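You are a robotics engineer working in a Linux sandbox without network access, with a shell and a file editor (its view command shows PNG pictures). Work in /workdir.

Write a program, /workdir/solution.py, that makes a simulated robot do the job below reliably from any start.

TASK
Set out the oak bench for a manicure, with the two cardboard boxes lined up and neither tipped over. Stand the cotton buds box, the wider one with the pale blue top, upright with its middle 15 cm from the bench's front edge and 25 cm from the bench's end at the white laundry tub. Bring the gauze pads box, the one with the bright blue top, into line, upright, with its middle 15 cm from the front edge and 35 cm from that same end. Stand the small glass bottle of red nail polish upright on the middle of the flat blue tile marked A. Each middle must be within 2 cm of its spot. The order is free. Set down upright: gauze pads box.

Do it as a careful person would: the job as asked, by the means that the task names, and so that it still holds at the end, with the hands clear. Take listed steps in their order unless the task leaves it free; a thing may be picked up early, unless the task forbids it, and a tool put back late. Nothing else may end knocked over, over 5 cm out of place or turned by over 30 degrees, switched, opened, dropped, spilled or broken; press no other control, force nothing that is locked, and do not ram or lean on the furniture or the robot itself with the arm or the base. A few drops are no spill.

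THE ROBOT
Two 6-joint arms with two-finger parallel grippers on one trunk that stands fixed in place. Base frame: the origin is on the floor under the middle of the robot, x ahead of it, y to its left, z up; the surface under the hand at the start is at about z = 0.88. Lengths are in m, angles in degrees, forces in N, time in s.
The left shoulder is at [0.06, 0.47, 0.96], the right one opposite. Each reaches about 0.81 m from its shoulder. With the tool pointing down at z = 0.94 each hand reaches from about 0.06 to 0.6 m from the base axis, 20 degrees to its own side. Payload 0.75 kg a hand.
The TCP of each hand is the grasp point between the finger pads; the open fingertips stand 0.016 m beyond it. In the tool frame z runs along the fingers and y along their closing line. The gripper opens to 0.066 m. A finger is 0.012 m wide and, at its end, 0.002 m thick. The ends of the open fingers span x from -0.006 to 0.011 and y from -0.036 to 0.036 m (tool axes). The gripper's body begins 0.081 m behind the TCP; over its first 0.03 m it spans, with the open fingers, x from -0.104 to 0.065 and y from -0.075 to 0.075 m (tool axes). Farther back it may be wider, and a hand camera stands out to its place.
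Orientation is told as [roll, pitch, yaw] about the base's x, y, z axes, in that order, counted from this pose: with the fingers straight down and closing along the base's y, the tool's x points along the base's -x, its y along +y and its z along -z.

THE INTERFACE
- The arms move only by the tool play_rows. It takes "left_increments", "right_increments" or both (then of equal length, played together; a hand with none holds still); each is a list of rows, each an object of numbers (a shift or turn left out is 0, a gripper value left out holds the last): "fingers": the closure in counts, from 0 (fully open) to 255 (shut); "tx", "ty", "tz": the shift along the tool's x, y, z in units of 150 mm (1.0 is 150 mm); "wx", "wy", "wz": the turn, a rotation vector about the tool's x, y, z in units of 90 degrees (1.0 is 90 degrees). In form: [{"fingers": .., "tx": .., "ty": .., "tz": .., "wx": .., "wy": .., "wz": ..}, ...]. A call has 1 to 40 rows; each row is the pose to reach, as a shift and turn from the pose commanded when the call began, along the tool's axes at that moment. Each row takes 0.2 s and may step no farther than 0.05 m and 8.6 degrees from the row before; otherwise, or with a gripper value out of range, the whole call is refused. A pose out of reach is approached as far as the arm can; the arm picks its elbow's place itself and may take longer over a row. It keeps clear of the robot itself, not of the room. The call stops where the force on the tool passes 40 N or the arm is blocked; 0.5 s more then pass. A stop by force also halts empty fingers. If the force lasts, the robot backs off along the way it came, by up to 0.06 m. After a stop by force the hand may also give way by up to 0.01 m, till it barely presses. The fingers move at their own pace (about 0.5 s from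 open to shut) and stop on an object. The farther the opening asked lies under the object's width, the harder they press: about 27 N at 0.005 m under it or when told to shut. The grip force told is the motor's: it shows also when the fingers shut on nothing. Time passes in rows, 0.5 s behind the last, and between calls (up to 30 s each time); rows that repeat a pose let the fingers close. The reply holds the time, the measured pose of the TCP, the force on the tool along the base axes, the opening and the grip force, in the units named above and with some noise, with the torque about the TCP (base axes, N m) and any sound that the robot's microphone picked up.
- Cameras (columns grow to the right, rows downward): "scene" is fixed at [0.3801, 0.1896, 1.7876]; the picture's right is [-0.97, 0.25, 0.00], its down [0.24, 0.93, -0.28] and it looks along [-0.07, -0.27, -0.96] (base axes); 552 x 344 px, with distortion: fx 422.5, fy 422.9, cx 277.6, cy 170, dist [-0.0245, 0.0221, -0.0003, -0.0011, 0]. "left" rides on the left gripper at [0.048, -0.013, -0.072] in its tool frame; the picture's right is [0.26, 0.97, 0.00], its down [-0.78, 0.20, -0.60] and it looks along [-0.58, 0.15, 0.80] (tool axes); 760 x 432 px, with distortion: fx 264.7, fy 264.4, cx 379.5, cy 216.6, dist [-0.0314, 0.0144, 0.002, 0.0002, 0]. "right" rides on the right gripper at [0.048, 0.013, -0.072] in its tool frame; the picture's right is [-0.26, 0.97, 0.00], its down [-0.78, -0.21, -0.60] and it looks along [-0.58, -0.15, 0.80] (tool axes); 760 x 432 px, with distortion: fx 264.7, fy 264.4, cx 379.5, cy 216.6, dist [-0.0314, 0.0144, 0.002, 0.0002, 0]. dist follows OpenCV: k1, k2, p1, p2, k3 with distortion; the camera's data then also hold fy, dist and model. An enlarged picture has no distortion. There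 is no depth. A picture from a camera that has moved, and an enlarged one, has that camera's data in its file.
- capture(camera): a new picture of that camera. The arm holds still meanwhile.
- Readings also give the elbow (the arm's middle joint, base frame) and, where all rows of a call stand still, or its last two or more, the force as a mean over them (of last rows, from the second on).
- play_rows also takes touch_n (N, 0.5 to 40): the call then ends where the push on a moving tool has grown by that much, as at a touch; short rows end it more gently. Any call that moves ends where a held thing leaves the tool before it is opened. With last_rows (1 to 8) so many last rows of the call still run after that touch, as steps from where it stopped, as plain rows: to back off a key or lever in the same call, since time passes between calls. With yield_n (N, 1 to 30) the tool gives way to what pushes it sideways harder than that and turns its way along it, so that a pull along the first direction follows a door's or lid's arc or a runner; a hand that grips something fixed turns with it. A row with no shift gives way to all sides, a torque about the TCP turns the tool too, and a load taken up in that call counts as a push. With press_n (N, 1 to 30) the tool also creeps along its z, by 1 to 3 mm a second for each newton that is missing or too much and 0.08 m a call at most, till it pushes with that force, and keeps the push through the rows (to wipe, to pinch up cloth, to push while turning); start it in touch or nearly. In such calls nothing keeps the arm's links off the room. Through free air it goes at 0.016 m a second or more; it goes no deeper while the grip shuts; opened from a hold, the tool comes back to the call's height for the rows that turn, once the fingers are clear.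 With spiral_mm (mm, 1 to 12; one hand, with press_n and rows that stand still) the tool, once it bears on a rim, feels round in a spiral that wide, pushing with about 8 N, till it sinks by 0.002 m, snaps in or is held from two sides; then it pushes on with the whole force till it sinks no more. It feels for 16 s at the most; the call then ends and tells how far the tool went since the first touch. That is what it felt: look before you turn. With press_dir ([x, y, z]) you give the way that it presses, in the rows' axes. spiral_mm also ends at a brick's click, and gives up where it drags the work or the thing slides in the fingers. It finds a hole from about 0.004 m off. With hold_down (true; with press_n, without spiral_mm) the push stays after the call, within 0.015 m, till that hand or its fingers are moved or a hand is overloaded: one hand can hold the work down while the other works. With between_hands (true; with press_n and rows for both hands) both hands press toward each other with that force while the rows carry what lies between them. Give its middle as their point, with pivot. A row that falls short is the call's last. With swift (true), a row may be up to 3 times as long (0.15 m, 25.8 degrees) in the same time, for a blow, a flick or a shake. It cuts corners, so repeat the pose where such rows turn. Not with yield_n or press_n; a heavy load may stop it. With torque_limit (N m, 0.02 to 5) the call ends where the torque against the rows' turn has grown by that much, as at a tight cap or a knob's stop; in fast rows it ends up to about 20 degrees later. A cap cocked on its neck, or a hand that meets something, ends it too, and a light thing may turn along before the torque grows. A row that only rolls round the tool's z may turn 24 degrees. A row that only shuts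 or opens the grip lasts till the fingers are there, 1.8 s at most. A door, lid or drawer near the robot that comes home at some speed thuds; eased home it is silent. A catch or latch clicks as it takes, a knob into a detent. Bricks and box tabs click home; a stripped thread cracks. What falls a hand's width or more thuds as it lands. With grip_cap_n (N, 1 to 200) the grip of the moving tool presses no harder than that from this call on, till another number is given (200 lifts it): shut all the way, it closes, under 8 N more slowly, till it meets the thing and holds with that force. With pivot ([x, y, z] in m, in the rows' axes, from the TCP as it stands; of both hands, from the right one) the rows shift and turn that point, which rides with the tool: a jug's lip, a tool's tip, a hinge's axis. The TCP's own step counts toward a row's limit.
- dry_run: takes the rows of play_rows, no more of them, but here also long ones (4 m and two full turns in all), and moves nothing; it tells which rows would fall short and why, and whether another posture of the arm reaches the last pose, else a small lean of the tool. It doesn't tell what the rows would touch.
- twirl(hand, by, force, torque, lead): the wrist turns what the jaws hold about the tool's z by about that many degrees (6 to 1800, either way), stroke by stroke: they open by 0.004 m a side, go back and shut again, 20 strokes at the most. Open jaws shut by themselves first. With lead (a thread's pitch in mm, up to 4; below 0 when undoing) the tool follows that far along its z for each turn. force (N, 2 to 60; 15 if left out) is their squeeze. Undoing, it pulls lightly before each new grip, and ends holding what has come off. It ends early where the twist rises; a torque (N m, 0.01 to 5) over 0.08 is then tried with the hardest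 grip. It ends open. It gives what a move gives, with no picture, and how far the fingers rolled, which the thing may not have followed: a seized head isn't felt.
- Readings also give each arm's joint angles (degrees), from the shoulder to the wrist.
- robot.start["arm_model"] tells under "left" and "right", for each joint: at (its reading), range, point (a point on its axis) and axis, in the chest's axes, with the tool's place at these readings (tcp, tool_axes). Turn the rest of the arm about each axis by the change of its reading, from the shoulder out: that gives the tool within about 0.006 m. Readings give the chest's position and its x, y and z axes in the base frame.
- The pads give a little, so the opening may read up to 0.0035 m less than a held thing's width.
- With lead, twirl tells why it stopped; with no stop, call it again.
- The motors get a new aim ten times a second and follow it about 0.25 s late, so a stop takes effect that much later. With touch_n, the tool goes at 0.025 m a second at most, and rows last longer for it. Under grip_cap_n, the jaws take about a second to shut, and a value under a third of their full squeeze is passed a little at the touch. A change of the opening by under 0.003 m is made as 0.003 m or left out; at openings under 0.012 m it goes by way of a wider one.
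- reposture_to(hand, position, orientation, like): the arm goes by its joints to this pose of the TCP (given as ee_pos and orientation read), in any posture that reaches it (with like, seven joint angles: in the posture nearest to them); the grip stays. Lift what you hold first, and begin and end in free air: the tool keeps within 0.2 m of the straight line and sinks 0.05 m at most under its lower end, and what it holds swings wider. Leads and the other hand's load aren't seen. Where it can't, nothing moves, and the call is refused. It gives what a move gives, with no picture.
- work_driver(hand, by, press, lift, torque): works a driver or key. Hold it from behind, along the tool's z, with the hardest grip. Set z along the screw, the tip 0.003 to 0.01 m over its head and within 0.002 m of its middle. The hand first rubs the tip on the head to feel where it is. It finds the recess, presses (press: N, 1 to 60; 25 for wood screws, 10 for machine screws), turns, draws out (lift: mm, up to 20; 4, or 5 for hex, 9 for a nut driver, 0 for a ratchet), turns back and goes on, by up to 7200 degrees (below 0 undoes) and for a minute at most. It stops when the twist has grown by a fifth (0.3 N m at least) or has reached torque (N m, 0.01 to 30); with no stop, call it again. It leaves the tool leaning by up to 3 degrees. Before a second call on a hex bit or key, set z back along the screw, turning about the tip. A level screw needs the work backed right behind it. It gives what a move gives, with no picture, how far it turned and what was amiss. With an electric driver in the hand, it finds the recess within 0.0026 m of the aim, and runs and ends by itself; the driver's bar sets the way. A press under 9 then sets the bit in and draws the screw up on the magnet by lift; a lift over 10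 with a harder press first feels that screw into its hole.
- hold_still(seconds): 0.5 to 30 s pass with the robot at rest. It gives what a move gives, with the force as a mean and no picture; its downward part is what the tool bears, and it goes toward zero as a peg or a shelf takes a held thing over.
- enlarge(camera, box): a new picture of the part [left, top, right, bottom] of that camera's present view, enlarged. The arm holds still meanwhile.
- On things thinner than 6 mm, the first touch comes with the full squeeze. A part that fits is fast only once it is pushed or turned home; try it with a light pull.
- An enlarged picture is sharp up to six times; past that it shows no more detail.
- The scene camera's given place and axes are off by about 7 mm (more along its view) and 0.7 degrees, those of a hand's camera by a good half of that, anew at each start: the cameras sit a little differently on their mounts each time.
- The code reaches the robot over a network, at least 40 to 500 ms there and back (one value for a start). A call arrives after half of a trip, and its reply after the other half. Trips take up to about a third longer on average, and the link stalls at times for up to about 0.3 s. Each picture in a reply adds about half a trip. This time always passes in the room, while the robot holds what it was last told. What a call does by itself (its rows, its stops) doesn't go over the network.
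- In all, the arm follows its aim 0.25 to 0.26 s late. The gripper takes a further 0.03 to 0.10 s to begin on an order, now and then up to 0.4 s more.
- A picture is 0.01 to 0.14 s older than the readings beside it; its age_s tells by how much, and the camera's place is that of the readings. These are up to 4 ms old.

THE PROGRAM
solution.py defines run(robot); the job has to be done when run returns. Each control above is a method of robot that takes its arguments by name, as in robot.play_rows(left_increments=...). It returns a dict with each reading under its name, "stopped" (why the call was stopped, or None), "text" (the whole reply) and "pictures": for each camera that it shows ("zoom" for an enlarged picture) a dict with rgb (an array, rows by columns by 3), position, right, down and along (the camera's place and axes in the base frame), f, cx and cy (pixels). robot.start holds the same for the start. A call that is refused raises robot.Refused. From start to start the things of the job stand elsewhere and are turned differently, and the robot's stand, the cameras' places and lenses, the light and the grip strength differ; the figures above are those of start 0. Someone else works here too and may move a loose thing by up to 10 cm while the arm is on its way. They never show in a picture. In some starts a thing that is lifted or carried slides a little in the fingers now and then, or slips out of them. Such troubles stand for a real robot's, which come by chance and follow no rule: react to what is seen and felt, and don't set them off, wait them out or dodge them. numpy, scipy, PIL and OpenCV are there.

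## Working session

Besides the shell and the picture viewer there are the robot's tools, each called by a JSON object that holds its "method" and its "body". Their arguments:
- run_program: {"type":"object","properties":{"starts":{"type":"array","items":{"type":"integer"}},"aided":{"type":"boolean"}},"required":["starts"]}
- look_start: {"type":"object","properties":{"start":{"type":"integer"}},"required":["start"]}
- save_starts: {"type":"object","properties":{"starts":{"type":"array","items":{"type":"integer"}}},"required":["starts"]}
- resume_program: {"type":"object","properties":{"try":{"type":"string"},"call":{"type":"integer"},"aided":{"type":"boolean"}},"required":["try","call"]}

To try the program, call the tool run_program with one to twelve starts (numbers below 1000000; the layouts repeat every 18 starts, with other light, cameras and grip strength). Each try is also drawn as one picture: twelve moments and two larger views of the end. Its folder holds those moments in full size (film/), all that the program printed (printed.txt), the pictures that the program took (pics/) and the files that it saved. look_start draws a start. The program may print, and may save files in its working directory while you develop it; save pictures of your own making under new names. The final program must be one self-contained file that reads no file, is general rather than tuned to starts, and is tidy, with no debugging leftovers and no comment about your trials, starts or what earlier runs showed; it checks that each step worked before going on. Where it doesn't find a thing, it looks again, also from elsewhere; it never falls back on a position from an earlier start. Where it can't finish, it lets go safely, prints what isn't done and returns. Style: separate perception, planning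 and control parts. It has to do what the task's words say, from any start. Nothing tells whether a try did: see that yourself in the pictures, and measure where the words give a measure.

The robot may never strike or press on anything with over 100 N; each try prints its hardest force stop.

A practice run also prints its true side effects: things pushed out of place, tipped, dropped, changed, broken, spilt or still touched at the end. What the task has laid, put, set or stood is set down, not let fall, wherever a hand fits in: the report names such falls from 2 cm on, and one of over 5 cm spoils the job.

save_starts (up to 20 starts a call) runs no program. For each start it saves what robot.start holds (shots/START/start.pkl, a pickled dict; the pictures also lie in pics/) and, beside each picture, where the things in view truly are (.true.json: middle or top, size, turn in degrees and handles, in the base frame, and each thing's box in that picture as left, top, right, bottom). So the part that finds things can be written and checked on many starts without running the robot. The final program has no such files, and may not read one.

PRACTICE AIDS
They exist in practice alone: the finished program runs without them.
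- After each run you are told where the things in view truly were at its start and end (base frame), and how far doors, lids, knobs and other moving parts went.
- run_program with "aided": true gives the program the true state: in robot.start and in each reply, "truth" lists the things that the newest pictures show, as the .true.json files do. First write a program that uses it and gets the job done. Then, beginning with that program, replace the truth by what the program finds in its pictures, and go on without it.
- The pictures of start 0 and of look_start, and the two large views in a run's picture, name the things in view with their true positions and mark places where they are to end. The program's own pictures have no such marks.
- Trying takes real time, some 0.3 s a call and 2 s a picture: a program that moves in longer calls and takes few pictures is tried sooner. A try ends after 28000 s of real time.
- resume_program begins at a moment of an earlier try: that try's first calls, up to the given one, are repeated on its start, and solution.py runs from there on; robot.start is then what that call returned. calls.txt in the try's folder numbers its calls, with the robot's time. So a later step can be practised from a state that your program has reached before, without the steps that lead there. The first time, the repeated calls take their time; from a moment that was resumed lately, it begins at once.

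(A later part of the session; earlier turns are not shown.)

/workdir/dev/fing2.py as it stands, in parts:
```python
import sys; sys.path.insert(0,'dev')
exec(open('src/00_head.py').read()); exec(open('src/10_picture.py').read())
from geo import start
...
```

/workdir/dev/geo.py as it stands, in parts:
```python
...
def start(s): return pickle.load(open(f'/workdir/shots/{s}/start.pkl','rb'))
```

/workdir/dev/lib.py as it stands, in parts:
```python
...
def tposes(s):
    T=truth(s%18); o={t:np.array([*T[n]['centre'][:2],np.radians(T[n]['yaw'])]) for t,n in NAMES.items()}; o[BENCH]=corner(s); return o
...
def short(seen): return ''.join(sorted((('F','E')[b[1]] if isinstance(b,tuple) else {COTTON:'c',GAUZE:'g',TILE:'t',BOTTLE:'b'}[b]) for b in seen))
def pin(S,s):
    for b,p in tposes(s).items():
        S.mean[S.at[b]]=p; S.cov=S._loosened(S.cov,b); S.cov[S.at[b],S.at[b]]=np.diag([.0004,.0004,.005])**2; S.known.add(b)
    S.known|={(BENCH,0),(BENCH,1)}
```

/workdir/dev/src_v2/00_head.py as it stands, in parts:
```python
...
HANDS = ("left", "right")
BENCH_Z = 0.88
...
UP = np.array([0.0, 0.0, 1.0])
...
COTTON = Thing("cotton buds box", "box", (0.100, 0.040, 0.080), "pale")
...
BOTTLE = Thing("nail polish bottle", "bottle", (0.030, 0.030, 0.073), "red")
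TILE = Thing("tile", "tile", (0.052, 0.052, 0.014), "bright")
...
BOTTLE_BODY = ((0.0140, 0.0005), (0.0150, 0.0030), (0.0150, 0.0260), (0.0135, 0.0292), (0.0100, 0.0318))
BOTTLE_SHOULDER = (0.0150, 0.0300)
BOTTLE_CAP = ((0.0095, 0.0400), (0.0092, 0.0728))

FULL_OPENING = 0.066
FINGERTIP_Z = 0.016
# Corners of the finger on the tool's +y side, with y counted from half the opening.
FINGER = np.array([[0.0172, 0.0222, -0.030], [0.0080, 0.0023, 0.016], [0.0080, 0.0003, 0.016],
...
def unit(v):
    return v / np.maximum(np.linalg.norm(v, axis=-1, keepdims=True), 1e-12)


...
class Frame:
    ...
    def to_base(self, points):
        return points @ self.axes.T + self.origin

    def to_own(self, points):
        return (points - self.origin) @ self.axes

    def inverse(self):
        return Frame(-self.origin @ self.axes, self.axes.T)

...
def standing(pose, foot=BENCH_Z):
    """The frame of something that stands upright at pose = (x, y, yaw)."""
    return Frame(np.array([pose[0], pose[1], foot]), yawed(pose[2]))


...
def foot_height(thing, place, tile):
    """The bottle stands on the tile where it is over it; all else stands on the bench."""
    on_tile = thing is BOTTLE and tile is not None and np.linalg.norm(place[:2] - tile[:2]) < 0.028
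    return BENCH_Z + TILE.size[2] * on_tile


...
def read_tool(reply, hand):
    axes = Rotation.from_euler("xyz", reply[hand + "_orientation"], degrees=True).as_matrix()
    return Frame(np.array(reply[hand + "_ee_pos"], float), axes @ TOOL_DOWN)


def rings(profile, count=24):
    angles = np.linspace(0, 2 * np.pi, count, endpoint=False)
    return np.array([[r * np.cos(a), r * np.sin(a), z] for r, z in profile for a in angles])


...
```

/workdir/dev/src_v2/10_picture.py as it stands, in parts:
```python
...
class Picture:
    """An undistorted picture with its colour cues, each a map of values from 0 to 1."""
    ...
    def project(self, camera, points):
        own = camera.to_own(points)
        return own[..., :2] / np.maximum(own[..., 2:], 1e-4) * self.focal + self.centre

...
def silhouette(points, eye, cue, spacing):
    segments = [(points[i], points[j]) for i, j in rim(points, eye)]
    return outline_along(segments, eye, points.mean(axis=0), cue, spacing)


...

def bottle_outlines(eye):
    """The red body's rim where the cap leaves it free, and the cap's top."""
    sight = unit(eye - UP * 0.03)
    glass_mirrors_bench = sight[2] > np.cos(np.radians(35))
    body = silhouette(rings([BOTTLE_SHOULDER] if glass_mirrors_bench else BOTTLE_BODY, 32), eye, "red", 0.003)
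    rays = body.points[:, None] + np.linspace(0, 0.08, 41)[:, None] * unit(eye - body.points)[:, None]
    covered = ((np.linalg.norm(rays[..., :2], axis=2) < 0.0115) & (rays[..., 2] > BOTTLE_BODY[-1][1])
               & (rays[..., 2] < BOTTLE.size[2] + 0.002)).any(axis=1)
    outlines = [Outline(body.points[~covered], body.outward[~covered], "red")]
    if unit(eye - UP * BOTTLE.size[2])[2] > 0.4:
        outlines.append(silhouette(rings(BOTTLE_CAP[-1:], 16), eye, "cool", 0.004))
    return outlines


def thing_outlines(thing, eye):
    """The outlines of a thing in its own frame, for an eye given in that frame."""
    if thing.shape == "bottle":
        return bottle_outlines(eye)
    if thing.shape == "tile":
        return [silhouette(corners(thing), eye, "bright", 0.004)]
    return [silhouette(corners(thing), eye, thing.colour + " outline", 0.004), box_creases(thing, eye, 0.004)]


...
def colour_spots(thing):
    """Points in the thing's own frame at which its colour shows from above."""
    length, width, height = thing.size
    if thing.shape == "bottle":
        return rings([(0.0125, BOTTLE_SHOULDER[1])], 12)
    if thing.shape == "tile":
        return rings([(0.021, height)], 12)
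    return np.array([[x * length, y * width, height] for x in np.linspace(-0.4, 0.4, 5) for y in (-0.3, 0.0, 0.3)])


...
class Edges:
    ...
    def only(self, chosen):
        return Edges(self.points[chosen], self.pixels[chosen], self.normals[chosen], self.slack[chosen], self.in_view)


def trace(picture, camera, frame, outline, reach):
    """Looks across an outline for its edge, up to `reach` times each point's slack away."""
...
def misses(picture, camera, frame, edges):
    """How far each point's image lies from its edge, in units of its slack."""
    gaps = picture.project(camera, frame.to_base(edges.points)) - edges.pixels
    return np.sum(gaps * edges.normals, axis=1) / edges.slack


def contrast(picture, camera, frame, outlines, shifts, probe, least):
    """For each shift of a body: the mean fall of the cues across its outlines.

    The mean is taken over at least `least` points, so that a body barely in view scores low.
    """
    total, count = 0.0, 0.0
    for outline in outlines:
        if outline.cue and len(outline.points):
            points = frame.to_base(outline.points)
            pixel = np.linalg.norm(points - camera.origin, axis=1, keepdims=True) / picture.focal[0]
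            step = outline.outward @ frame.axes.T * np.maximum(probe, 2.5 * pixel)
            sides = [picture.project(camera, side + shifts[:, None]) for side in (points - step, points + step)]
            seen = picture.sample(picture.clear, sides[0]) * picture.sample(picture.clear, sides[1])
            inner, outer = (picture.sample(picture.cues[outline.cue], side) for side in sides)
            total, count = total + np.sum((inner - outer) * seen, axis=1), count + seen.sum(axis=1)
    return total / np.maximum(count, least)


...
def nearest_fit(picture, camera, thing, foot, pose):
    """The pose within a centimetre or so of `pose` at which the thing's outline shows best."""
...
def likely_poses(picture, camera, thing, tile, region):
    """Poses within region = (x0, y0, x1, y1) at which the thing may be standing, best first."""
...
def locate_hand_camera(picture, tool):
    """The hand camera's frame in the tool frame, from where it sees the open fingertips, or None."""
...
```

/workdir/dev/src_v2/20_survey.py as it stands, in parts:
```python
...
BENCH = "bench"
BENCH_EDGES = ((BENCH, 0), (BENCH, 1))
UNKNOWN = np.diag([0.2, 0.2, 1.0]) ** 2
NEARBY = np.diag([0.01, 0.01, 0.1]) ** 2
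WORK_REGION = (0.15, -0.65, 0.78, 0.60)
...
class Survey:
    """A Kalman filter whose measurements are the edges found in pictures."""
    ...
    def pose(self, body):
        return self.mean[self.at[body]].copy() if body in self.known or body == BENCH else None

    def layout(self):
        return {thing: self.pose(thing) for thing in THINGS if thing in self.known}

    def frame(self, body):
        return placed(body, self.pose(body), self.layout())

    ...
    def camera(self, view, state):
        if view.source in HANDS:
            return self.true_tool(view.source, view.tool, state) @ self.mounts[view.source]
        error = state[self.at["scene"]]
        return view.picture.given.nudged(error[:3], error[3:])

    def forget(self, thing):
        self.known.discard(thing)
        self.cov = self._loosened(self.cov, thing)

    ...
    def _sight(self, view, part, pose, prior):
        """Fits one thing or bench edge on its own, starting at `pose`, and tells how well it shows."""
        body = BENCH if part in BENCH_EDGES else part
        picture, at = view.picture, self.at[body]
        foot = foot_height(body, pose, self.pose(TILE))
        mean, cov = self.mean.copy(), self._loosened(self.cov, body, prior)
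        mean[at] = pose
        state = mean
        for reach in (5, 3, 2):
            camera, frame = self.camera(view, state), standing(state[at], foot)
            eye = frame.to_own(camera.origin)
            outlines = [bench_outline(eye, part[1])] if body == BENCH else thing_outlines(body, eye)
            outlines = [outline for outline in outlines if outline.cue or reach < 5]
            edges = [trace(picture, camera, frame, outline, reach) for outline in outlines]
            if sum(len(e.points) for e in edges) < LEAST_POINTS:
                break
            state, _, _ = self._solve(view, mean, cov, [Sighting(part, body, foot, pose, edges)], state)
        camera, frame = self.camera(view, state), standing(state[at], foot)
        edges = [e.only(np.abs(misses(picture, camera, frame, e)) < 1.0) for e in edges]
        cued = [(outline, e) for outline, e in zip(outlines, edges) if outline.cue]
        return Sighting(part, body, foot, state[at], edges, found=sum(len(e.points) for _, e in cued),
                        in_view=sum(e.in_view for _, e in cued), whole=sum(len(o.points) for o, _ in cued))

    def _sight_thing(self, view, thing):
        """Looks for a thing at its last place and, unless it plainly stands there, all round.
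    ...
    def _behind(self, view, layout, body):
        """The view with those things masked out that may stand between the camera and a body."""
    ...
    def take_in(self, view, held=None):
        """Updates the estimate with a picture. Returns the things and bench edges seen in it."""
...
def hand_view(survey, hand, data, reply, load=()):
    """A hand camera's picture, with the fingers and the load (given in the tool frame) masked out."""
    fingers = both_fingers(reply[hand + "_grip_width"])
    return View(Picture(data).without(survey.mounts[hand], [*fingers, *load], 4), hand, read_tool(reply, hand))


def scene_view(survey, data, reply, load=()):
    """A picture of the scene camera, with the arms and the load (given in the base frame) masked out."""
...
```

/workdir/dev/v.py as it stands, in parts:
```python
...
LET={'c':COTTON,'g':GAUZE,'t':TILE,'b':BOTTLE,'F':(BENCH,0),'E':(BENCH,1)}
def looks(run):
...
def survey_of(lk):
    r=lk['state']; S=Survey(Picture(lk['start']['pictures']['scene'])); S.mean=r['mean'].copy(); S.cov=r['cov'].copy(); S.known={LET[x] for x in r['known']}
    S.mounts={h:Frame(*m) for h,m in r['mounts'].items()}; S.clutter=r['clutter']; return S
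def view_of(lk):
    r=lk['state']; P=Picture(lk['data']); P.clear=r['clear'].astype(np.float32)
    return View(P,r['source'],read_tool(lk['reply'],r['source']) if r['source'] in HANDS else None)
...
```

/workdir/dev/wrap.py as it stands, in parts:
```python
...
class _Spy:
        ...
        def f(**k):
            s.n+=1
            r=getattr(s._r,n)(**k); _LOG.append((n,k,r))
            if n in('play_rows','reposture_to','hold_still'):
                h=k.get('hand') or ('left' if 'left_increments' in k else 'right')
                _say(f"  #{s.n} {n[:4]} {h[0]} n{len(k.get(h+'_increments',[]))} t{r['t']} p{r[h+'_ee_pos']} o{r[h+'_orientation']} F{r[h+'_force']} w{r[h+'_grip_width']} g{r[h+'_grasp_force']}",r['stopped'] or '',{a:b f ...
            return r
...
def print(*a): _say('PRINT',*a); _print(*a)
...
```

View /workdir/dev/t.png

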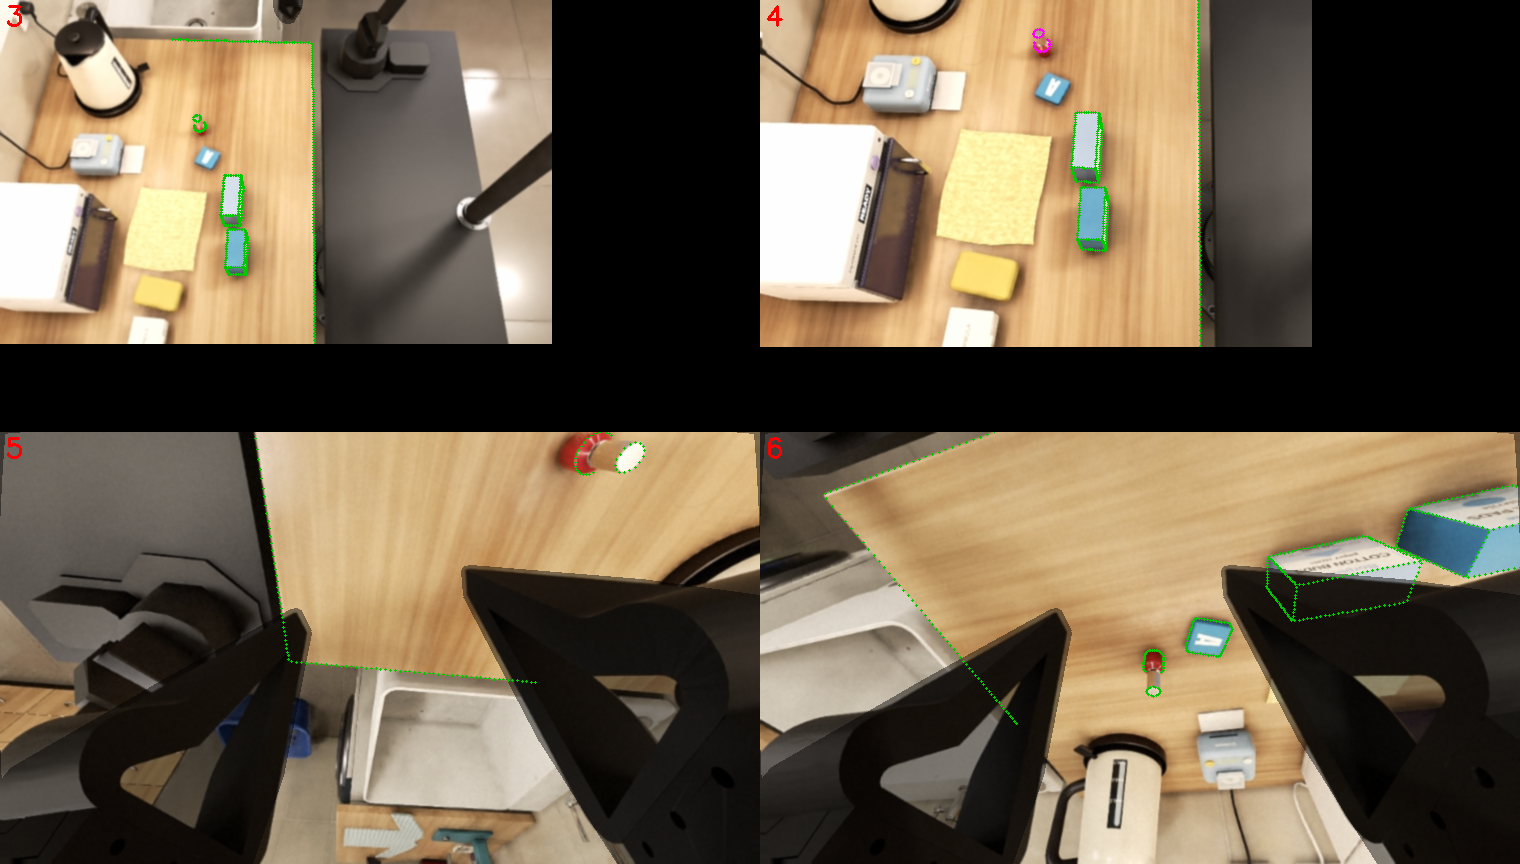

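```bash
cd /workdir/dev; cat > dbg.py <<'E'
from v import *
LK=looks(sys.argv[1])
for a in sys.argv[2:]:
    i,l=a.split(':'); i=int(i); th=LET[l]; S=survey_of(LK[i]); V=view_of(LK[i]); V=S._behind(V,S.layout(),th); P=V.picture; cam=S.camera(V,S.mean)
    Sl=survey_of(LK[int(i)+3]); p=Sl.pose(th) if S.pose(th) is None else S.pose(th)
    ps=likely_poses(P,cam,th,S.pose(TILE),WORK_REGION); print(a,'true',p*1e3,'cands',[q*1e3 for q in ps])
    for q in [p]+ps:
        s=S._sight(V,th,q,UNKNOWN); print('   ',s.pose*1e3,s.found,s.in_view,s.whole,[len(e.points) for e in s.edges])
    u=P.project(cam,np.array([*p[:2],.9])).astype(int); r=int(P.focal[0]*.07); sl=np.s_[max(0,u[1]-r):u[1]+r,max(0,u[0]-r):u[0]+r]
    row=[P.rgb[sl][...,::-1]]+[np.repeat(P.cues[k][sl][...,None]*255,3,2) for k in (th.colour,'cool')]+[np.repeat(P.clear[sl][...,None]*255,3,2)]
    globals().setdefault('rows',[]).append(np.hstack([cv2.resize(x.astype(np.uint8),(220,220),interpolation=cv2.INTER_NEAREST) for x in row]))
cv2.imwrite('t.png',np.vstack(rows))
E
python dbg.py 012_start71 3:t 4:t 4:b 17:b 18:b; cat t1.py
```

```text
3:t true [ 480.8 -111.  1183.9] cands [array([ 476. , -108. , 1134.5])]
    [ 478.2 -114.8 1173.2] 28 56 56 [28]
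    [ 476.7 -114.  1225. ] 32 56 56 [32]
4:t true [ 482.7 -112.  1179.9] cands [array([ 474. , -110. , 1178.1])]
    [ 477.7 -110.5 1168.3] 26 56 56 [26]
    [ 474.6 -108.8 1175.6] 28 56 56 [28]
4:b true [ 499.5 -190.6 -216.5] cands [array([ 494., -176.,    0.])]
    [ 499.  -191.7 -214.8] 21 39 39 [5, 16]
    [ 492.6 -175.3  155.2] 20 38 38 [20, 0]
17:b true [ 482.9 -114.4  706.2] cands [array([ 482., -104.,    0.])]
    [ 483.3 -108.8  519.8] 19 38 38 [3, 16]
    [ 482.7 -107.8  173.3] 21 39 39 [5, 16]
18:b true [ 482.9 -114.4  706.2] cands [array([ 482., -106.,    0.])]
    [ 481.9 -108.7  752.2] 18 39 39 [4, 14]
    [ 482.1 -108.6  276.8] 17 39 39 [3, 14]
from lib import *
ims=[]
for s in (map(int,sys.argv[1:]) if len(sys.argv)>1 else range(36)):
    d=start(s); t0=time.time()
    S=Survey(Picture(d['pictures']['scene']))
    for h in HANDS:
        P=Picture(d['pictures'][h]); m=locate_hand_camera(P,read_tool(d,h))
        S.mounts[h]=m or read_tool(d,h).inverse()@P.given
        if m is None: print('no mount',h)
    T=tposes(s); out=[]
    for src in ('scene','right','left'):
        v=scene_view(S,d['pictures'][src],d) if src=='scene' else hand_view(S,src,d['pictures'][src],d)
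        seen=S.take_in(v); out.append(f'{short(seen):6s}({S.cost:3.0f})')
        if len(sys.argv)>1: ims.append(draw(S,v,seen))
    e=''
    for b in (BENCH,*THINGS):
        p=S.pose(b)
        e+=f" {'B' if b==BENCH else short([b])}:"+('   --      ' if p is None else f'{(p[0]-T[b][0])*1e3:4.0f} {(p[1]-T[b][1])*1e3:4.0f} {np.degrees(wrap(p[2]-T[b][2],np.pi/2)) if b is not BOTTLE else 0:4.1f}')
    print(f'{s:2d}',*out,e,f'{time.time()-t0:.1f}')
if ims: cv2.imwrite('/workdir/dev/t.png',mont(ims,3))
```

View /workdir/dev/t.png

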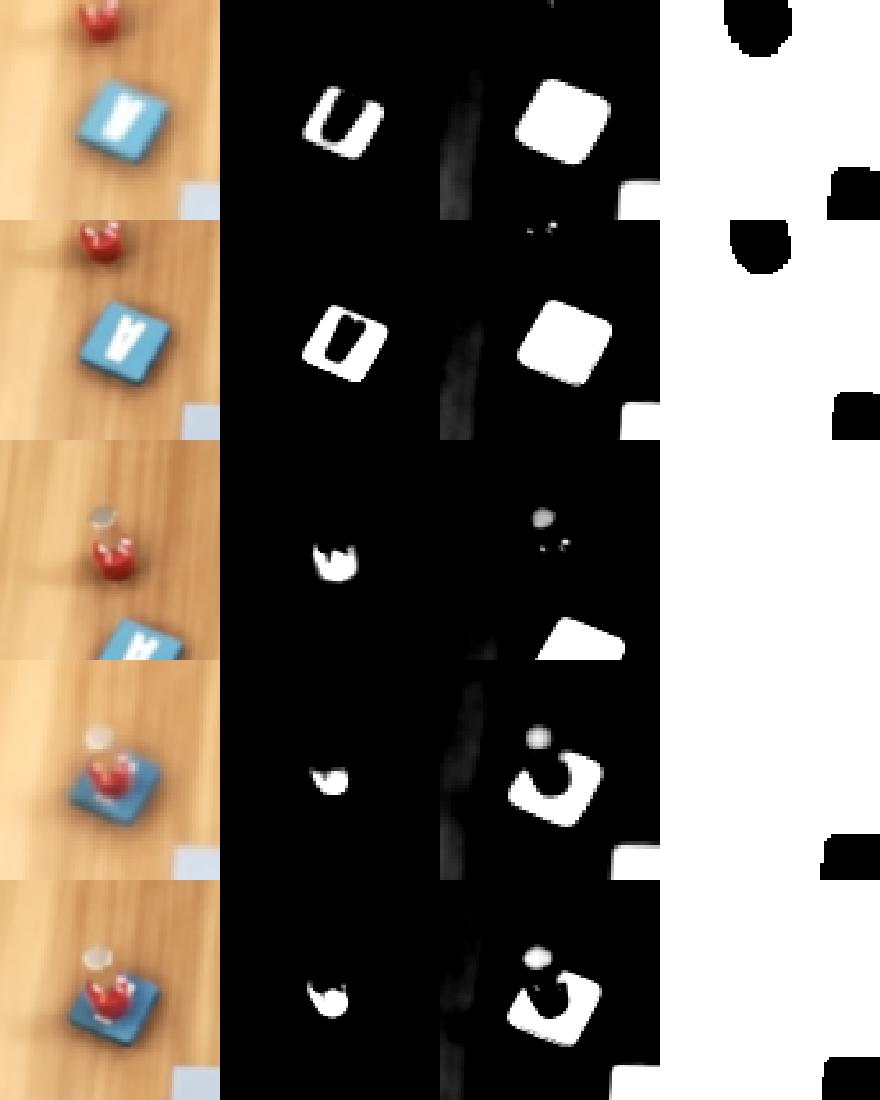

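{"method": "save_starts", "body": {"starts": [1008,1009,1010,1011,1012,1013,1014,1015,1016,1017,1018,1019,1020,1021,1022,1023,1024,1025,1026,1027]}}

```text
shots/1008: start.pkl, pics/000_scene.true.json, pics/000_right.true.json, pics/000_left.true.json
shots/1009: start.pkl, pics/000_scene.true.json, pics/000_right.true.json, pics/000_left.true.json
shots/1010: start.pkl, pics/000_scene.true.json, pics/000_right.true.json, pics/000_left.true.json
shots/1011: start.pkl, pics/000_scene.true.json, pics/000_right.true.json, pics/000_left.true.json
shots/1012: start.pkl, pics/000_scene.true.json, pics/000_right.true.json, pics/000_left.true.json
shots/1013: start.pkl, pics/000_scene.true.json, pics/000_right.true.json, pics/000_left.true.json
shots/1014: start.pkl, pics/000_scene.true.json, pics/000_right.true.json, pics/000_left.true.json
shots/1015: start.pkl, pics/000_scene.true.json, pics/000_right.true.json, pics/000_left.true.json
shots/1016: start.pkl, pics/000_scene.true.json, pics/000_right.true.json, pics/000_left.true.json
shots/1017: start.pkl, pics/000_scene.true.json, pics/000_right.true.json, pics/000_left.true.json
shots/1018: start.pkl, pics/000_scene.true.json, pics/000_right.true.json, pics/000_left.true.json
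shots/1019: start.pkl, pics/000_scene.true.json, pics/000_right.true.json, pics/000_left.true.json
shots/1020: start.pkl, pics/000_scene.true.json, pics/000_right.true.json, pics/000_left.true.json
shots/1021: start.pkl, pics/000_scene.true.json, pics/000_right.true.json, pics/000_left.true.json
shots/1022: start.pkl, pics/000_scene.true.json, pics/000_right.true.json, pics/000_left.true.json
shots/1023: start.pkl, pics/000_scene.true.json, pics/000_right.true.json, pics/000_left.true.json
shots/1024: start.pkl, pics/000_scene.true.json, pics/000_right.true.json, pics/000_left.true.json
shots/1025: start.pkl, pics/000_scene.true.json, pics/000_right.true.json, pics/000_left.true.json
shots/1026: start.pkl, pics/000_scene.true.json, pics/000_right.true.json, pics/000_left.true.json
shots/1027: start.pkl, pics/000_scene.true.json, pics/000_right.true.json, pics/000_left.true.json
```

```bash
cd /workdir/dev; cat > ds.py <<'E'
# dataset of survey scene looks: how well do tile and bottle show at their later-confirmed pose
from v import *
import os
from multiprocessing import Pool
def one(run):
    out=[]
    try: LK=looks(run)
    except Exception: return out
    lines=[l for l in open(f'/workdir/runs/{run}/trace.txt')]; sv=0; idx=[]
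    for l in lines:
        if l.startswith('SURVEY'): sv=1
        if l.startswith('PLAN'): sv=0
        if sv and l.startswith('  look') and l.split()[1]=='scene': idx.append(int(l.split()[0][4:]))
    for i in idx[:1]+idx[-1:]:
        j=i
        while j<len(LK)-1 and not {'b','t'}<=set(LK[j]['state']['known']): j+=1
        S=survey_of(LK[j]); V0=view_of(LK[i])
        if not {BOTTLE,TILE}<=S.known: continue
        r=[]
        for th in (TILE,BOTTLE):
            V=S._behind(V0,S.layout(),th); cam=S.camera(V,S.mean); p=S.pose(th); foot=foot_height(th,p,S.pose(TILE))
            s=S._sight(V,th,nearest_fit(V.picture,cam,th,foot,p),NEARBY)
            lay=S.layout(); S2=survey_of(LK[j]); S2.forget(th); f,_=S2._sight_thing(V,th)
            ang=np.degrees(np.arccos(unit(cam.origin-[*p[:2],.91])[2]))
            r.append((s.share,np.linalg.norm(s.pose[:2]-p[:2])*1e3,f is not None and np.linalg.norm(f.pose[:2]-p[:2])*1e3,ang,[len(e.points) for e in s.edges],s.in_view))
        out.append((run,i,r))
    return out
runs=sorted(os.path.basename(p) for q in sys.argv[1:] for p in glob.glob(f'/workdir/runs/{q}*'))
with Pool() as p: R=sum(p.map(one,runs),[])
for k,n in enumerate(('tile','bottle')):
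    sh=np.array([r[2][k][0] for r in R]); print(n,len(R),'share pct',np.round(np.percentile(sh,[0,5,10,25,50])*100),'err',np.percentile([r[2][k][1] for r in R],[50,90,100]),'fresh miss',sum(r[2][k][2] is False for r in R),'fresh err max',max(r[2][k][2] for r in R))
    for r in sorted(R,key=lambda r:r[2][k][0])[:7]: a=r[2][k]; print('   ',r[0],r[1],f'{a[0]:.2f} e{a[1]:.1f} fresh{a[2]:.1f} ang{a[3]:.0f}',a[4],a[5])
E
python ds.py 010 011 012; python t1.py $(seq 1008 1027) | cut -c1-140
```

```text
tile 67 share pct [59. 68. 74. 86. 93.] err [0.2 0.6 3.4] fresh miss 19 fresh err max 1.3743974275586923
    012_start71 3 0.59 e3.4 fresh0.0 ang27 [33] 56
    011_start53 3 0.62 e0.8 fresh0.7 ang19 [35] 56
    010_start49 53 0.66 e0.1 fresh0.0 ang11 [33] 50
    012_start72 40 0.67 e0.1 fresh0.0 ang14 [26] 39
    012_start70 42 0.70 e0.0 fresh0.0 ang12 [33] 47
    010_start50 3 0.72 e2.9 fresh1.1 ang30 [42] 58
    012_start74 40 0.73 e0.1 fresh0.0 ang10 [35] 48
bottle 67 share pct [38. 57. 61. 67. 71.] err [0.7 2.7 6.8] fresh miss 27 fresh err max 2.332642308680833
    010_start51 46 0.38 e4.3 fresh0.0 ang23 [12, 3] 39
    012_start71 52 0.46 e2.9 fresh0.0 ang27 [4, 14] 39
    012_start75 3 0.52 e1.1 fresh0.0 ang3 [9, 16] 48
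    011_start59 46 0.56 e1.3 fresh0.0 ang18 [14, 8] 39
    010_start11 63 0.58 e3.6 fresh0.0 ang17 [17, 5] 38
    011_start58 3 0.59 e3.0 fresh0.0 ang23 [7, 16] 39
    012_start70 42 0.59 e1.4 fresh0.0 ang11 [19, 4] 39
1008 EFct  (  9) Ebc   (  7) Fcgt  ( 11)  B:  -5    2 -0.3 c:  -2    2 -0.2 g:  -0    4 -0.4 b:  -2    0  0.0 t:  -1    1  0.5 1.2
1009 EFbcgt( 15) EFbcgt( 25) Fcg   ( 45)  B:   1   -6  0.4 c:  -0   -2  0.3 g:  -2   -2  0.2 b:   1   -3  0.0 t:   1   -1  0.4 1.1
1010 Fbcgt ( 14) Ebc   ( 18) Fcg   (  8)  B:  -2   -8 -0.2 c:   1   -5 -0.7 g:   1   -5 -0.0 b:   0   -7  0.0 t:   2   -6 -0.4 1.2
1011 EFbcgt( 16) EFbcgt( 16) Fcg   (  8)  B:   3   -4  0.4 c:  -0    0  0.3 g:  -1    1  0.6 b:   3   -1  0.0 t:   3   -1  0.8 1.0
1012 Ft    (  5)       (  0) Fcgt  ( 15)  B:  -8   39 -0.9 c:   2   -3  0.2 g:   3   -2 -0.9 b:   --       t:   2   -9 -1.0 1.5
1013 EFcgt ( 14) EFbct ( 11) Fcg   ( 14)  B:   0    0  0.2 c:   1    2  0.4 g:  -1    2  0.6 b:   1   -1  0.0 t:   2    1 -0.0 1.1
1014 EFct  (  6) Ebc   ( 15) Fcg   ( 14)  B:   2   -4  0.4 c:  -0    1  0.4 g:  -1    1  0.3 b:   4    1  0.0 t:   --       1.3
1015 EFbcgt( 21) Ebct  ( 41) Fcgt  ( 13)  B:  -2   -4 -0.2 c:   2    0  0.2 g:   2    2 -0.3 b:   2   -5  0.0 t:   3   -3 -0.7 1.3
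1016 EFbct ( 10) EFbt  (  6) cgt   (  8)  B:   3   -3 -0.0 c:   3   -3 -0.1 g:   3   -2 -0.3 b:   3   -5  0.0 t:   3   -4  0.5 1.4
1017 EFbcg ( 15) Ec    (  3) Fg    (  7)  B:  -4   -2 -0.1 c:   --       g:  -3    2 -0.4 b:   1    3  0.0 t:   --       1.2
1018 Fbcgt ( 17) Ebc   (  5)       (  0)  B:   5    2  0.9 c:  -4    3  1.0 g:  -7    4  0.8 b:  -0    4  0.0 t:   0    3  0.5 1.2
1019 EFcgt ( 14) EFbt  (  6)       (  0)  B:  -1   -1 -0.2 c:   3   -0 -0.7 g:   4    2 -0.5 b:   4   -4  0.0 t:   5   -3 -0.5 1.3
1020 EFbgt ( 10) EFb   (  5) Fcg   ( 13)  B:   0   -1  0.0 c:   2    2  0.0 g:   2    3 -0.3 b:   3   -0  0.0 t:   --       1.6
1021 EFcgt (  8) EFbcg ( 13) Fcgt  ( 10)  B:   1   -0  0.1 c:   1    1 -0.1 g:   1    2 -0.2 b:   1   -0  0.0 t:   3    1 -0.1 1.1
1022 EFcgt ( 14) Ebc   (  9) cg    (  6)  B:   1   -1 -0.2 c:   0   -1 -0.5 g:   0    0 -0.4 b:  -2   -1  0.0 t:   0   -1 -1.0 1.1
1023 EFct  (  7) EFb   (  6) cg    (  6)  B:  -0    1  0.1 c:   0    3  0.7 g:  -1    3  0.0 b:  -6   -1  0.0 t:   --       1.1
1024 EFbcgt( 14) EFb   (  8) cgt   ( 20)  B:   6    2  0.9 c:   0    3  1.6 g:  -3    4  1.1 b:   2    5  0.0 t:   1    6  0.8 1.0
1025 EFbcgt( 15) EFbcg ( 13) Fcg   ( 13)  B:  -4    3 -0.2 c:  -0    6 -0.3 g:   0    7 -0.3 b:  -1    3  0.0 t:  -1    3 -0.1 1.0
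1026 EFbct (  9) Ebct  ( 19) cg    (  9)  B:   2   -2  0.3 c:   0   -0  0.0 g:   1    1 -0.5 b:   1   -2  0.0 t:   1   -1  1.1 1.2
1027 Fct   ( 13) EFbct ( 16) cg    ( 10)  B:   4   -2  0.2 c:   1    0  0.5 g:  -1    1  0.6 b:   3   -4  0.0 t:   5    0  0.0 1.2
```

```bash
cd /workdir/dev; cat > ds2.py <<'E'
# crops of the bottle in first/last survey scene looks with the model drawn
from v import *
import os
ims=[]
for a in sys.argv[1:]:
    run,i=a.split(':'); i=int(i); LK=looks(run); j=i
    while j<len(LK)-1 and not {'b','t'}<=set(LK[j]['state']['known']): j+=1
    S=survey_of(LK[j]); V=view_of(LK[i]); cam=S.camera(V,S.mean); P=V.picture; F=S.frame(BOTTLE)
    u=P.project(cam,F.to_base(UP*.035)).astype(int); r=16; k=7
    im=cv2.resize(P.rgb[u[1]-r:u[1]+r,u[0]-r:u[0]+r,::-1].astype(np.uint8),None,fx=k,fy=k,interpolation=cv2.INTER_CUBIC); im=np.ascontiguousarray(im)
    cue=cv2.resize((np.dstack([P.cues['cool'],0*P.cues['red'],P.cues['red']])[u[1]-r:u[1]+r,u[0]-r:u[0]+r]*255).astype(np.uint8),None,fx=k,fy=k,interpolation=cv2.INTER_NEAREST)
    for o in thing_outlines(BOTTLE,F.to_own(cam.origin)):
        for q in (P.project(cam,F.to_base(o.points))-(u-r)+.5)*k:
            for m in (im,cue): cv2.circle(m,(int(q[0]),int(q[1])),1,(0,255,0),-1)
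    ims.append(np.vstack([im,cue]))
cv2.imwrite('t.png',np.hstack(ims))
E
python ds2.py 010_start51:46 012_start71:3 012_start75:3 011_start59:46 010_start11:63 011_start58:3 012_start70:42
```

```text
(no output)
```

View /workdir/dev/t.png

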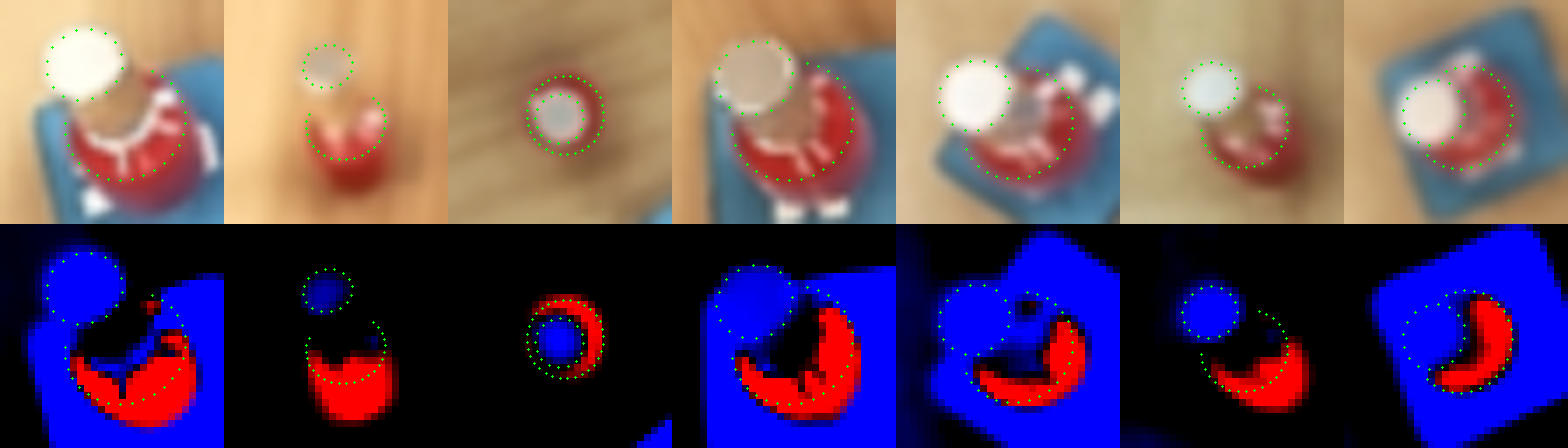

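```bash
cd /workdir/dev; cat > ds3.py <<'E'
# bottle share by view angle for two body models, on saved starts (all cameras) and survey looks
from v import *
import os,lib
from multiprocessing import Pool
SRC=open('/workdir/src/10_picture.py').read()
def setmodel(deg):
    a=SRC.index('def bottle_outlines'); b=SRC.index('def thing_outlines'); exec(SRC[a:b].replace('np.radians(35)',f'np.radians({deg})'),lib.__dict__)
def ev(S,V0,p):
    V=S._behind(V0,S.layout(),BOTTLE); cam=S.camera(V,S.mean); foot=foot_height(BOTTLE,p,S.pose(TILE)); r=[np.degrees(np.arccos(unit(cam.origin-[*p[:2],.91])[2]))]
    for deg in (89,0):
        setmodel(deg); s=S._sight(V,BOTTLE,nearest_fit(V.picture,cam,BOTTLE,foot,p),NEARBY)
        if s.in_view<.8*s.whole: return []
        r+=[s.share,np.linalg.norm(s.pose[:2]-p[:2])*1e3]
    return [[V.source=='scene',foot>BENCH_Z]+r]
def one(run):
    out=[]
    if isinstance(run,int):
        d=start(run); S=Survey(Picture(d['pictures']['scene'])); pin(S,run); p=S.pose(BOTTLE); S.forget(BOTTLE)
        for h in HANDS: S.mounts[h]=locate_hand_camera(Picture(d['pictures'][h]),read_tool(d,h))
        for src in ('scene','right'):
            v=scene_view(S,d['pictures'][src],d) if src=='scene' else hand_view(S,src,d['pictures'][src],d)
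            S.take_in(v,BOTTLE); S.known.add(BOTTLE); S.mean[S.at[BOTTLE]]=p; out+=ev(S,v,p); S.forget(BOTTLE)
        return out
    LK=looks(run); S=survey_of(LK[-1]); i=max(i for i in range(len(LK)) if LK[i]['state']['source']=='scene')
    if BOTTLE in S.known: out+=ev(S,view_of(LK[i]),S.pose(BOTTLE))
    return out
runs=sorted(os.path.basename(p) for q in ('010','011','012') for p in glob.glob(f'/workdir/runs/{q}*'))+sorted(int(os.path.basename(p)) for p in glob.glob('/workdir/shots/*'))
with Pool() as p: R=np.array(sum(p.map(one,runs),[]),float)
np.set_printoptions(precision=2)
for sc,tl in ((1,0),(1,1),(0,0)):
  for a,b in ((0,8),(8,12),(12,16),(16,20),(20,25),(25,35),(35,90)):
    m=R[(R[:,0]==sc)&(R[:,1]==tl)&(R[:,2]>=a)&(R[:,2]<b)]
    if len(m): print(sc,tl,a,b,len(m),'shoulder',np.percentile(m[:,3],[0,50]),np.median(m[:,4]).round(1),'whole',np.percentile(m[:,5],[0,50]),np.median(m[:,6]).round(1))
E
python ds3.py
```

```text
1 0 0 8 8 shoulder [0.58 0.74] 4.7 whole [0.58 0.71] 4.0
1 0 8 12 1 shoulder [0.87 0.87] 1.4 whole [0.89 0.89] 1.6
1 0 12 16 9 shoulder [0.76 0.82] 3.0 whole [0.73 0.85] 2.4
1 0 16 20 12 shoulder [0.59 0.83] 4.0 whole [0.75 0.85] 4.0
1 0 20 25 14 shoulder [0.42 0.69] 5.0 whole [0.76 0.84] 3.6
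1 0 25 35 8 shoulder [0.46 0.65] 4.5 whole [0.7  0.83] 3.3
1 0 35 90 1 shoulder [0.41 0.41] 8.8 whole [0.88 0.88] 0.8
1 1 0 8 8 shoulder [0.64 0.72] 0.2 whole [0.7  0.75] 1.3
1 1 8 12 7 shoulder [0.59 0.68] 0.5 whole [0.61 0.67] 2.7
1 1 12 16 5 shoulder [0.68 0.71] 0.8 whole [0.61 0.7 ] 2.9
1 1 16 20 7 shoulder [0.51 0.69] 0.7 whole [0.76 0.85] 3.0
1 1 20 25 2 shoulder [0.38 0.5 ] 2.2 whole [0.76 0.83] 4.6
1 1 25 35 4 shoulder [0.49 0.66] 1.4 whole [0.84 0.93] 0.5
0 0 35 90 47 shoulder [0.32 0.59] 3.2 whole [0.7  0.96] 2.8
```

```bash
cd /workdir && python - <<'E'
p='src/10_picture.py'; s=open(p).read()
s=s.replace('''    sight = unit(eye - UP * 0.03)
    glass_mirrors_bench = sight[2] > np.cos(np.radians(35))
    body = silhouette(rings([BOTTLE_SHOULDER] if glass_mirrors_bench else BOTTLE_BODY, 32), eye, "red", 0.003)
''','''    body = silhouette(rings(BOTTLE_BODY, 32), eye, "red", 0.003)
''')
s=s.replace("rings([(0.0125, BOTTLE_SHOULDER[1])], 12)","rings([(0.0125, 0.030)], 12)")
open(p,'w').write(s)
p='src/00_head.py'; s=open(p).read()
s=s.replace("BOTTLE_SHOULDER = (0.0150, 0.0300)\n","").replace("FINGERTIP_Z = 0.016\n","")
open(p,'w').write(s)
E
cd dev; cat > dbg2.py <<'E'
from v import *
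for a in sys.argv[1:]:
    run,i=a.split(':'); i=int(i); LK=looks(run); j=i
    while not {'b','t'}<=set(LK[j]['state']['known']): j+=1
    S=survey_of(LK[j]); V=view_of(LK[i]); cam=S.camera(V,S.mean); P=V.picture; s=S._sight(V,TILE,S.pose(TILE),NEARBY); F=standing(s.pose)
    o=thing_outlines(TILE,F.to_own(cam.origin))[0]; e=trace(P,cam,F,o,2); print(len(e.points),misses(P,cam,F,e))
E
python dbg2.py 012_start71:3 012_start71:4 011_start53:3; python ds.py 010 011 012
```

```text
51 [1.  1.1 1.4 1.5 1.5 1.4 1.4 1.4 1.2 1.2 1.5 1.4 0.9 0.7 0.7 0.6 0.7 0.7 0.6 0.5 0.6 0.6 0.5 0.6 0.5 0.4 0.6 0.6 0.4 0.4 0.8 0.9 0.8 0.5 0.2 0.2 0.2 0.7 1.1 1.3 1.3 1.2 1.2 1.1 1.  0.9 0.8 0.5 0.8
 0.8 0.9]
56 [1.6 1.2 0.8 0.5 0.4 0.3 0.3 0.3 0.4 0.3 0.3 0.5 0.2 0.3 0.4 0.6 0.6 0.5 0.4 0.4 0.4 0.4 0.4 0.4 0.4 0.4 0.4 0.4 0.6 0.8 0.9 1.4 1.6 1.6 1.7 1.7 1.7 1.7 1.8 1.8 1.9 1.8 1.9 2.3 2.  1.9 1.7 1.7 1.8
 1.8 1.6 1.6 1.7 1.6 1.6 1.7]
56 [0.3 0.8 1.2 1.4 1.3 1.2 1.2 1.7 1.4 0.8 0.9 0.9 0.4 0.4 0.5 1.5 1.8 1.7 1.4 1.2 1.1 0.9 0.7 0.6 0.4 0.3 0.3 0.2 0.5 0.8 1.  1.2 1.3 1.1 1.  0.8 0.8 0.8 0.6 0.4 0.3 0.2 0.2 1.1 1.3 1.2 1.1 0.7 0.4
 0.4 0.2 0.2 0.2 0.2 0.1 0. ]
tile 67 share pct [59. 68. 74. 86. 93.] err [0.2 0.6 3.4] fresh miss 19 fresh err max 1.3743974275586923
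    012_start71 3 0.59 e3.4 fresh0.0 ang27 [33] 56
    011_start53 3 0.62 e0.8 fresh0.7 ang19 [35] 56
    010_start49 53 0.66 e0.1 fresh0.0 ang11 [33] 50
    012_start72 40 0.67 e0.1 fresh0.0 ang14 [26] 39
    012_start70 42 0.70 e0.0 fresh0.0 ang12 [33] 47
    010_start50 3 0.72 e2.9 fresh1.1 ang30 [42] 58
    012_start74 40 0.73 e0.1 fresh0.0 ang10 [35] 48
bottle 67 share pct [45. 62. 66. 74. 82.] err [1.1 3.7 8.8] fresh miss 6 fresh err max 8.934081629177264
    012_start75 3 0.45 e1.7 fresh0.0 ang3 [12, 16] 62
    010_start43 3 0.57 e0.2 fresh0.1 ang5 [16, 16] 56
    012_start67 42 0.61 e2.7 fresh0.0 ang11 [23, 10] 54
    012_start72 40 0.61 e2.9 fresh0.0 ang13 [21, 12] 54
    010_start48 3 0.63 e0.4 fresh0.0 ang4 [20, 16] 57
    012_start69 42 0.64 e3.2 fresh3.5 ang9 [32, 3] 55
    011_start55 44 0.65 e3.8 fresh0.0 ang11 [33, 3] 55
```

```bash
cd /workdir && python - <<'E'
p='src/10_picture.py'; s=open(p).read()
s=s.replace('''def contrast(picture,''','''def fitting(picture, camera, frame, edges):
    """The edges that lie on the outline, or evenly just inside it, as where bright surroundings bleed in."""
    miss = misses(picture, camera, frame, edges)
    return edges.only(np.abs(miss - np.clip(miss.sum() / max(len(miss), 1), 0.0, 0.9)) < 1.0)


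def contrast(picture,''')
open(p,'w').write(s)
p='src/20_survey.py'; s=open(p).read()
s=s.replace("edges = [e.only(np.abs(misses(picture, camera, frame, e)) < 1.0) for e in edges]","edges = [fitting(picture, camera, frame, e) for e in edges]")
open(p,'w').write(s)
E
cd dev; python ds.py 010 011 012; cat > t1b.py <<'E'
# start perception on all saved starts: only summary and outliers
from lib import *
import os
from multiprocessing import Pool
def one(s):
    d=start(s); S=Survey(Picture(d['pictures']['scene'])); T=tposes(s); bad=[]; E={}
    for h in HANDS:
        P=Picture(d['pictures'][h]); m=locate_hand_camera(P,read_tool(d,h)); S.mounts[h]=m or read_tool(d,h).inverse()@P.given
        if m is None: bad.append('nomount')
    n=0
    for src in ('scene','left','right'):
        v=scene_view(S,d['pictures'][src],d) if src=='scene' else hand_view(S,src,d['pictures'][src],d)
        seen=S.take_in(v); n+=len(seen)
        for b in S.layout():
            e=np.linalg.norm(S.pose(b)[:2]-T[b][:2])
            if e>.028: bad.append(f'{src}:{short([b])}{e*1e3:.0f}')
    err=[np.linalg.norm(S.pose(b)[:2]-T[b][:2])*1e3 for b in S.layout()]
    rel=[(standing(S.pose(BENCH)).to_own(S.frame(b).origin)[:2]-(T[b][:2]-T[BENCH][:2]))*1e3 for b in (COTTON,) if b in S.known and set(BENCH_EDGES)<=S.known]
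    return s,bad,n,err,rel
ss=sorted(int(os.path.basename(p)) for p in glob.glob('/workdir/shots/*'))
with Pool() as p: R=p.map(one,ss)
print([(r[0],r[1]) for r in R if r[1]]); print(len(R),'sightings',sum(r[2] for r in R),'err',np.percentile(sum((r[3] for r in R),[]),[50,90,100])); rel=np.array(sum((r[4] for r in R),[])); print('rel',rel.mean(0),rel.std(0),np.abs(rel).max(0))
E
python t1b.py
```

```text
tile 67 share pct [66. 73. 83. 87. 95.] err [0.2 0.6 3.4] fresh miss 18 fresh err max 4.496158319558676
    010_start49 53 0.66 e0.1 fresh0.0 ang11 [33] 50
    012_start72 40 0.67 e0.1 fresh0.0 ang14 [26] 39
    012_start70 42 0.70 e0.0 fresh0.0 ang12 [33] 47
    012_start74 40 0.73 e0.1 fresh0.0 ang10 [35] 48
    012_start67 42 0.74 e0.1 fresh0.0 ang11 [35] 47
    012_start76 47 0.77 e0.0 fresh0.0 ang13 [30] 39
    011_start62 53 0.82 e0.0 fresh0.0 ang7 [37] 45
bottle 67 share pct [61. 66. 68. 77. 85.] err [1.1 3.7 8.8] fresh miss 5 fresh err max 8.934081629177264
    012_start67 42 0.61 e2.7 fresh0.0 ang11 [23, 10] 54
    012_start72 40 0.61 e2.9 fresh0.0 ang13 [21, 12] 54
    011_start55 44 0.65 e3.8 fresh0.0 ang11 [33, 3] 55
    012_start69 42 0.65 e3.2 fresh3.5 ang9 [33, 3] 55
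    010_start49 53 0.67 e2.5 fresh0.0 ang11 [26, 10] 54
    011_start65 3 0.67 e0.4 fresh0.8 ang17 [20, 16] 54
    012_start76 47 0.67 e2.6 fresh2.8 ang13 [25, 11] 54
[]
56 sightings 669 err [ 3.   6.1 12. ]
rel [1.4 1.9] [1.4 1.9] [4.6 5.8]
```

{"method": "save_starts", "body": {"starts": [1028,1029,1030,1031,1032,1033,1034,1035,1036,1037,1038,1039,1040,1041,1042,1043,1044,1045,1046,1047]}}

```text
shots/1028: start.pkl, pics/000_scene.true.json, pics/000_right.true.json, pics/000_left.true.json
shots/1029: start.pkl, pics/000_scene.true.json, pics/000_right.true.json, pics/000_left.true.json
shots/1030: start.pkl, pics/000_scene.true.json, pics/000_right.true.json, pics/000_left.true.json
shots/1031: start.pkl, pics/000_scene.true.json, pics/000_right.true.json, pics/000_left.true.json
shots/1032: start.pkl, pics/000_scene.true.json, pics/000_right.true.json, pics/000_left.true.json
shots/1033: start.pkl, pics/000_scene.true.json, pics/000_right.true.json, pics/000_left.true.json
shots/1034: start.pkl, pics/000_scene.true.json, pics/000_right.true.json, pics/000_left.true.json
shots/1035: start.pkl, pics/000_scene.true.json, pics/000_right.true.json, pics/000_left.true.json
shots/1036: start.pkl, pics/000_scene.true.json, pics/000_right.true.json, pics/000_left.true.json
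shots/1037: start.pkl, pics/000_scene.true.json, pics/000_right.true.json, pics/000_left.true.json
shots/1038: start.pkl, pics/000_scene.true.json, pics/000_right.true.json, pics/000_left.true.json
shots/1039: start.pkl, pics/000_scene.true.json, pics/000_right.true.json, pics/000_left.true.json
shots/1040: start.pkl, pics/000_scene.true.json, pics/000_right.true.json, pics/000_left.true.json
shots/1041: start.pkl, pics/000_scene.true.json, pics/000_right.true.json, pics/000_left.true.json
shots/1042: start.pkl, pics/000_scene.true.json, pics/000_right.true.json, pics/000_left.true.json
shots/1043: start.pkl, pics/000_scene.true.json, pics/000_right.true.json, pics/000_left.true.json
shots/1044: start.pkl, pics/000_scene.true.json, pics/000_right.true.json, pics/000_left.true.json
shots/1045: start.pkl, pics/000_scene.true.json, pics/000_right.true.json, pics/000_left.true.json
shots/1046: start.pkl, pics/000_scene.true.json, pics/000_right.true.json, pics/000_left.true.json
shots/1047: start.pkl, pics/000_scene.true.json, pics/000_right.true.json, pics/000_left.true.json
```

{"method": "save_starts", "body": {"starts": [1048,1049,1050,1051,1052,1053,1054,1055,1056,1057,1058,1059,1060,1061,1062,1063,1064,1065,1066,1067]}}

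```text
shots/1048: start.pkl, pics/000_scene.true.json, pics/000_right.true.json, pics/000_left.true.json
shots/1049: start.pkl, pics/000_scene.true.json, pics/000_right.true.json, pics/000_left.true.json
shots/1050: start.pkl, pics/000_scene.true.json, pics/000_right.true.json, pics/000_left.true.json
shots/1051: start.pkl, pics/000_scene.true.json, pics/000_right.true.json, pics/000_left.true.json
shots/1052: start.pkl, pics/000_scene.true.json, pics/000_right.true.json, pics/000_left.true.json
shots/1053: start.pkl, pics/000_scene.true.json, pics/000_right.true.json, pics/000_left.true.json
shots/1054: start.pkl, pics/000_scene.true.json, pics/000_right.true.json, pics/000_left.true.json
shots/1055: start.pkl, pics/000_scene.true.json, pics/000_right.true.json, pics/000_left.true.json
shots/1056: start.pkl, pics/000_scene.true.json, pics/000_right.true.json, pics/000_left.true.json
shots/1057: start.pkl, pics/000_scene.true.json, pics/000_right.true.json, pics/000_left.true.json
shots/1058: start.pkl, pics/000_scene.true.json, pics/000_right.true.json, pics/000_left.true.json
shots/1059: start.pkl, pics/000_scene.true.json, pics/000_right.true.json, pics/000_left.true.json
shots/1060: start.pkl, pics/000_scene.true.json, pics/000_right.true.json, pics/000_left.true.json
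shots/1061: start.pkl, pics/000_scene.true.json, pics/000_right.true.json, pics/000_left.true.json
shots/1062: start.pkl, pics/000_scene.true.json, pics/000_right.true.json, pics/000_left.true.json
shots/1063: start.pkl, pics/000_scene.true.json, pics/000_right.true.json, pics/000_left.true.json
shots/1064: start.pkl, pics/000_scene.true.json, pics/000_right.true.json, pics/000_left.true.json
shots/1065: start.pkl, pics/000_scene.true.json, pics/000_right.true.json, pics/000_left.true.json
shots/1066: start.pkl, pics/000_scene.true.json, pics/000_right.true.json, pics/000_left.true.json
shots/1067: start.pkl, pics/000_scene.true.json, pics/000_right.true.json, pics/000_left.true.json
```

```bash
cd /workdir/dev; python t1b.py; cd ..; python - <<'E'
import pickle
d=pickle.load(open('shots/0/start.pkl','rb'))
print(d['arm_model']['right']['range'])
E
```

```text
[]
96 sightings 1145 err [ 3.1  6.1 12. ]
rel [1.5 1.9] [1.2 2. ] [4.6 6.5]
[[-175.0, 175.0], [-104.0, 70.0], [0.0, 0.0], [2.0, 178.0], [-175.0, 175.0], [-105.0, 126.0], [-175.0, 175.0]]
```

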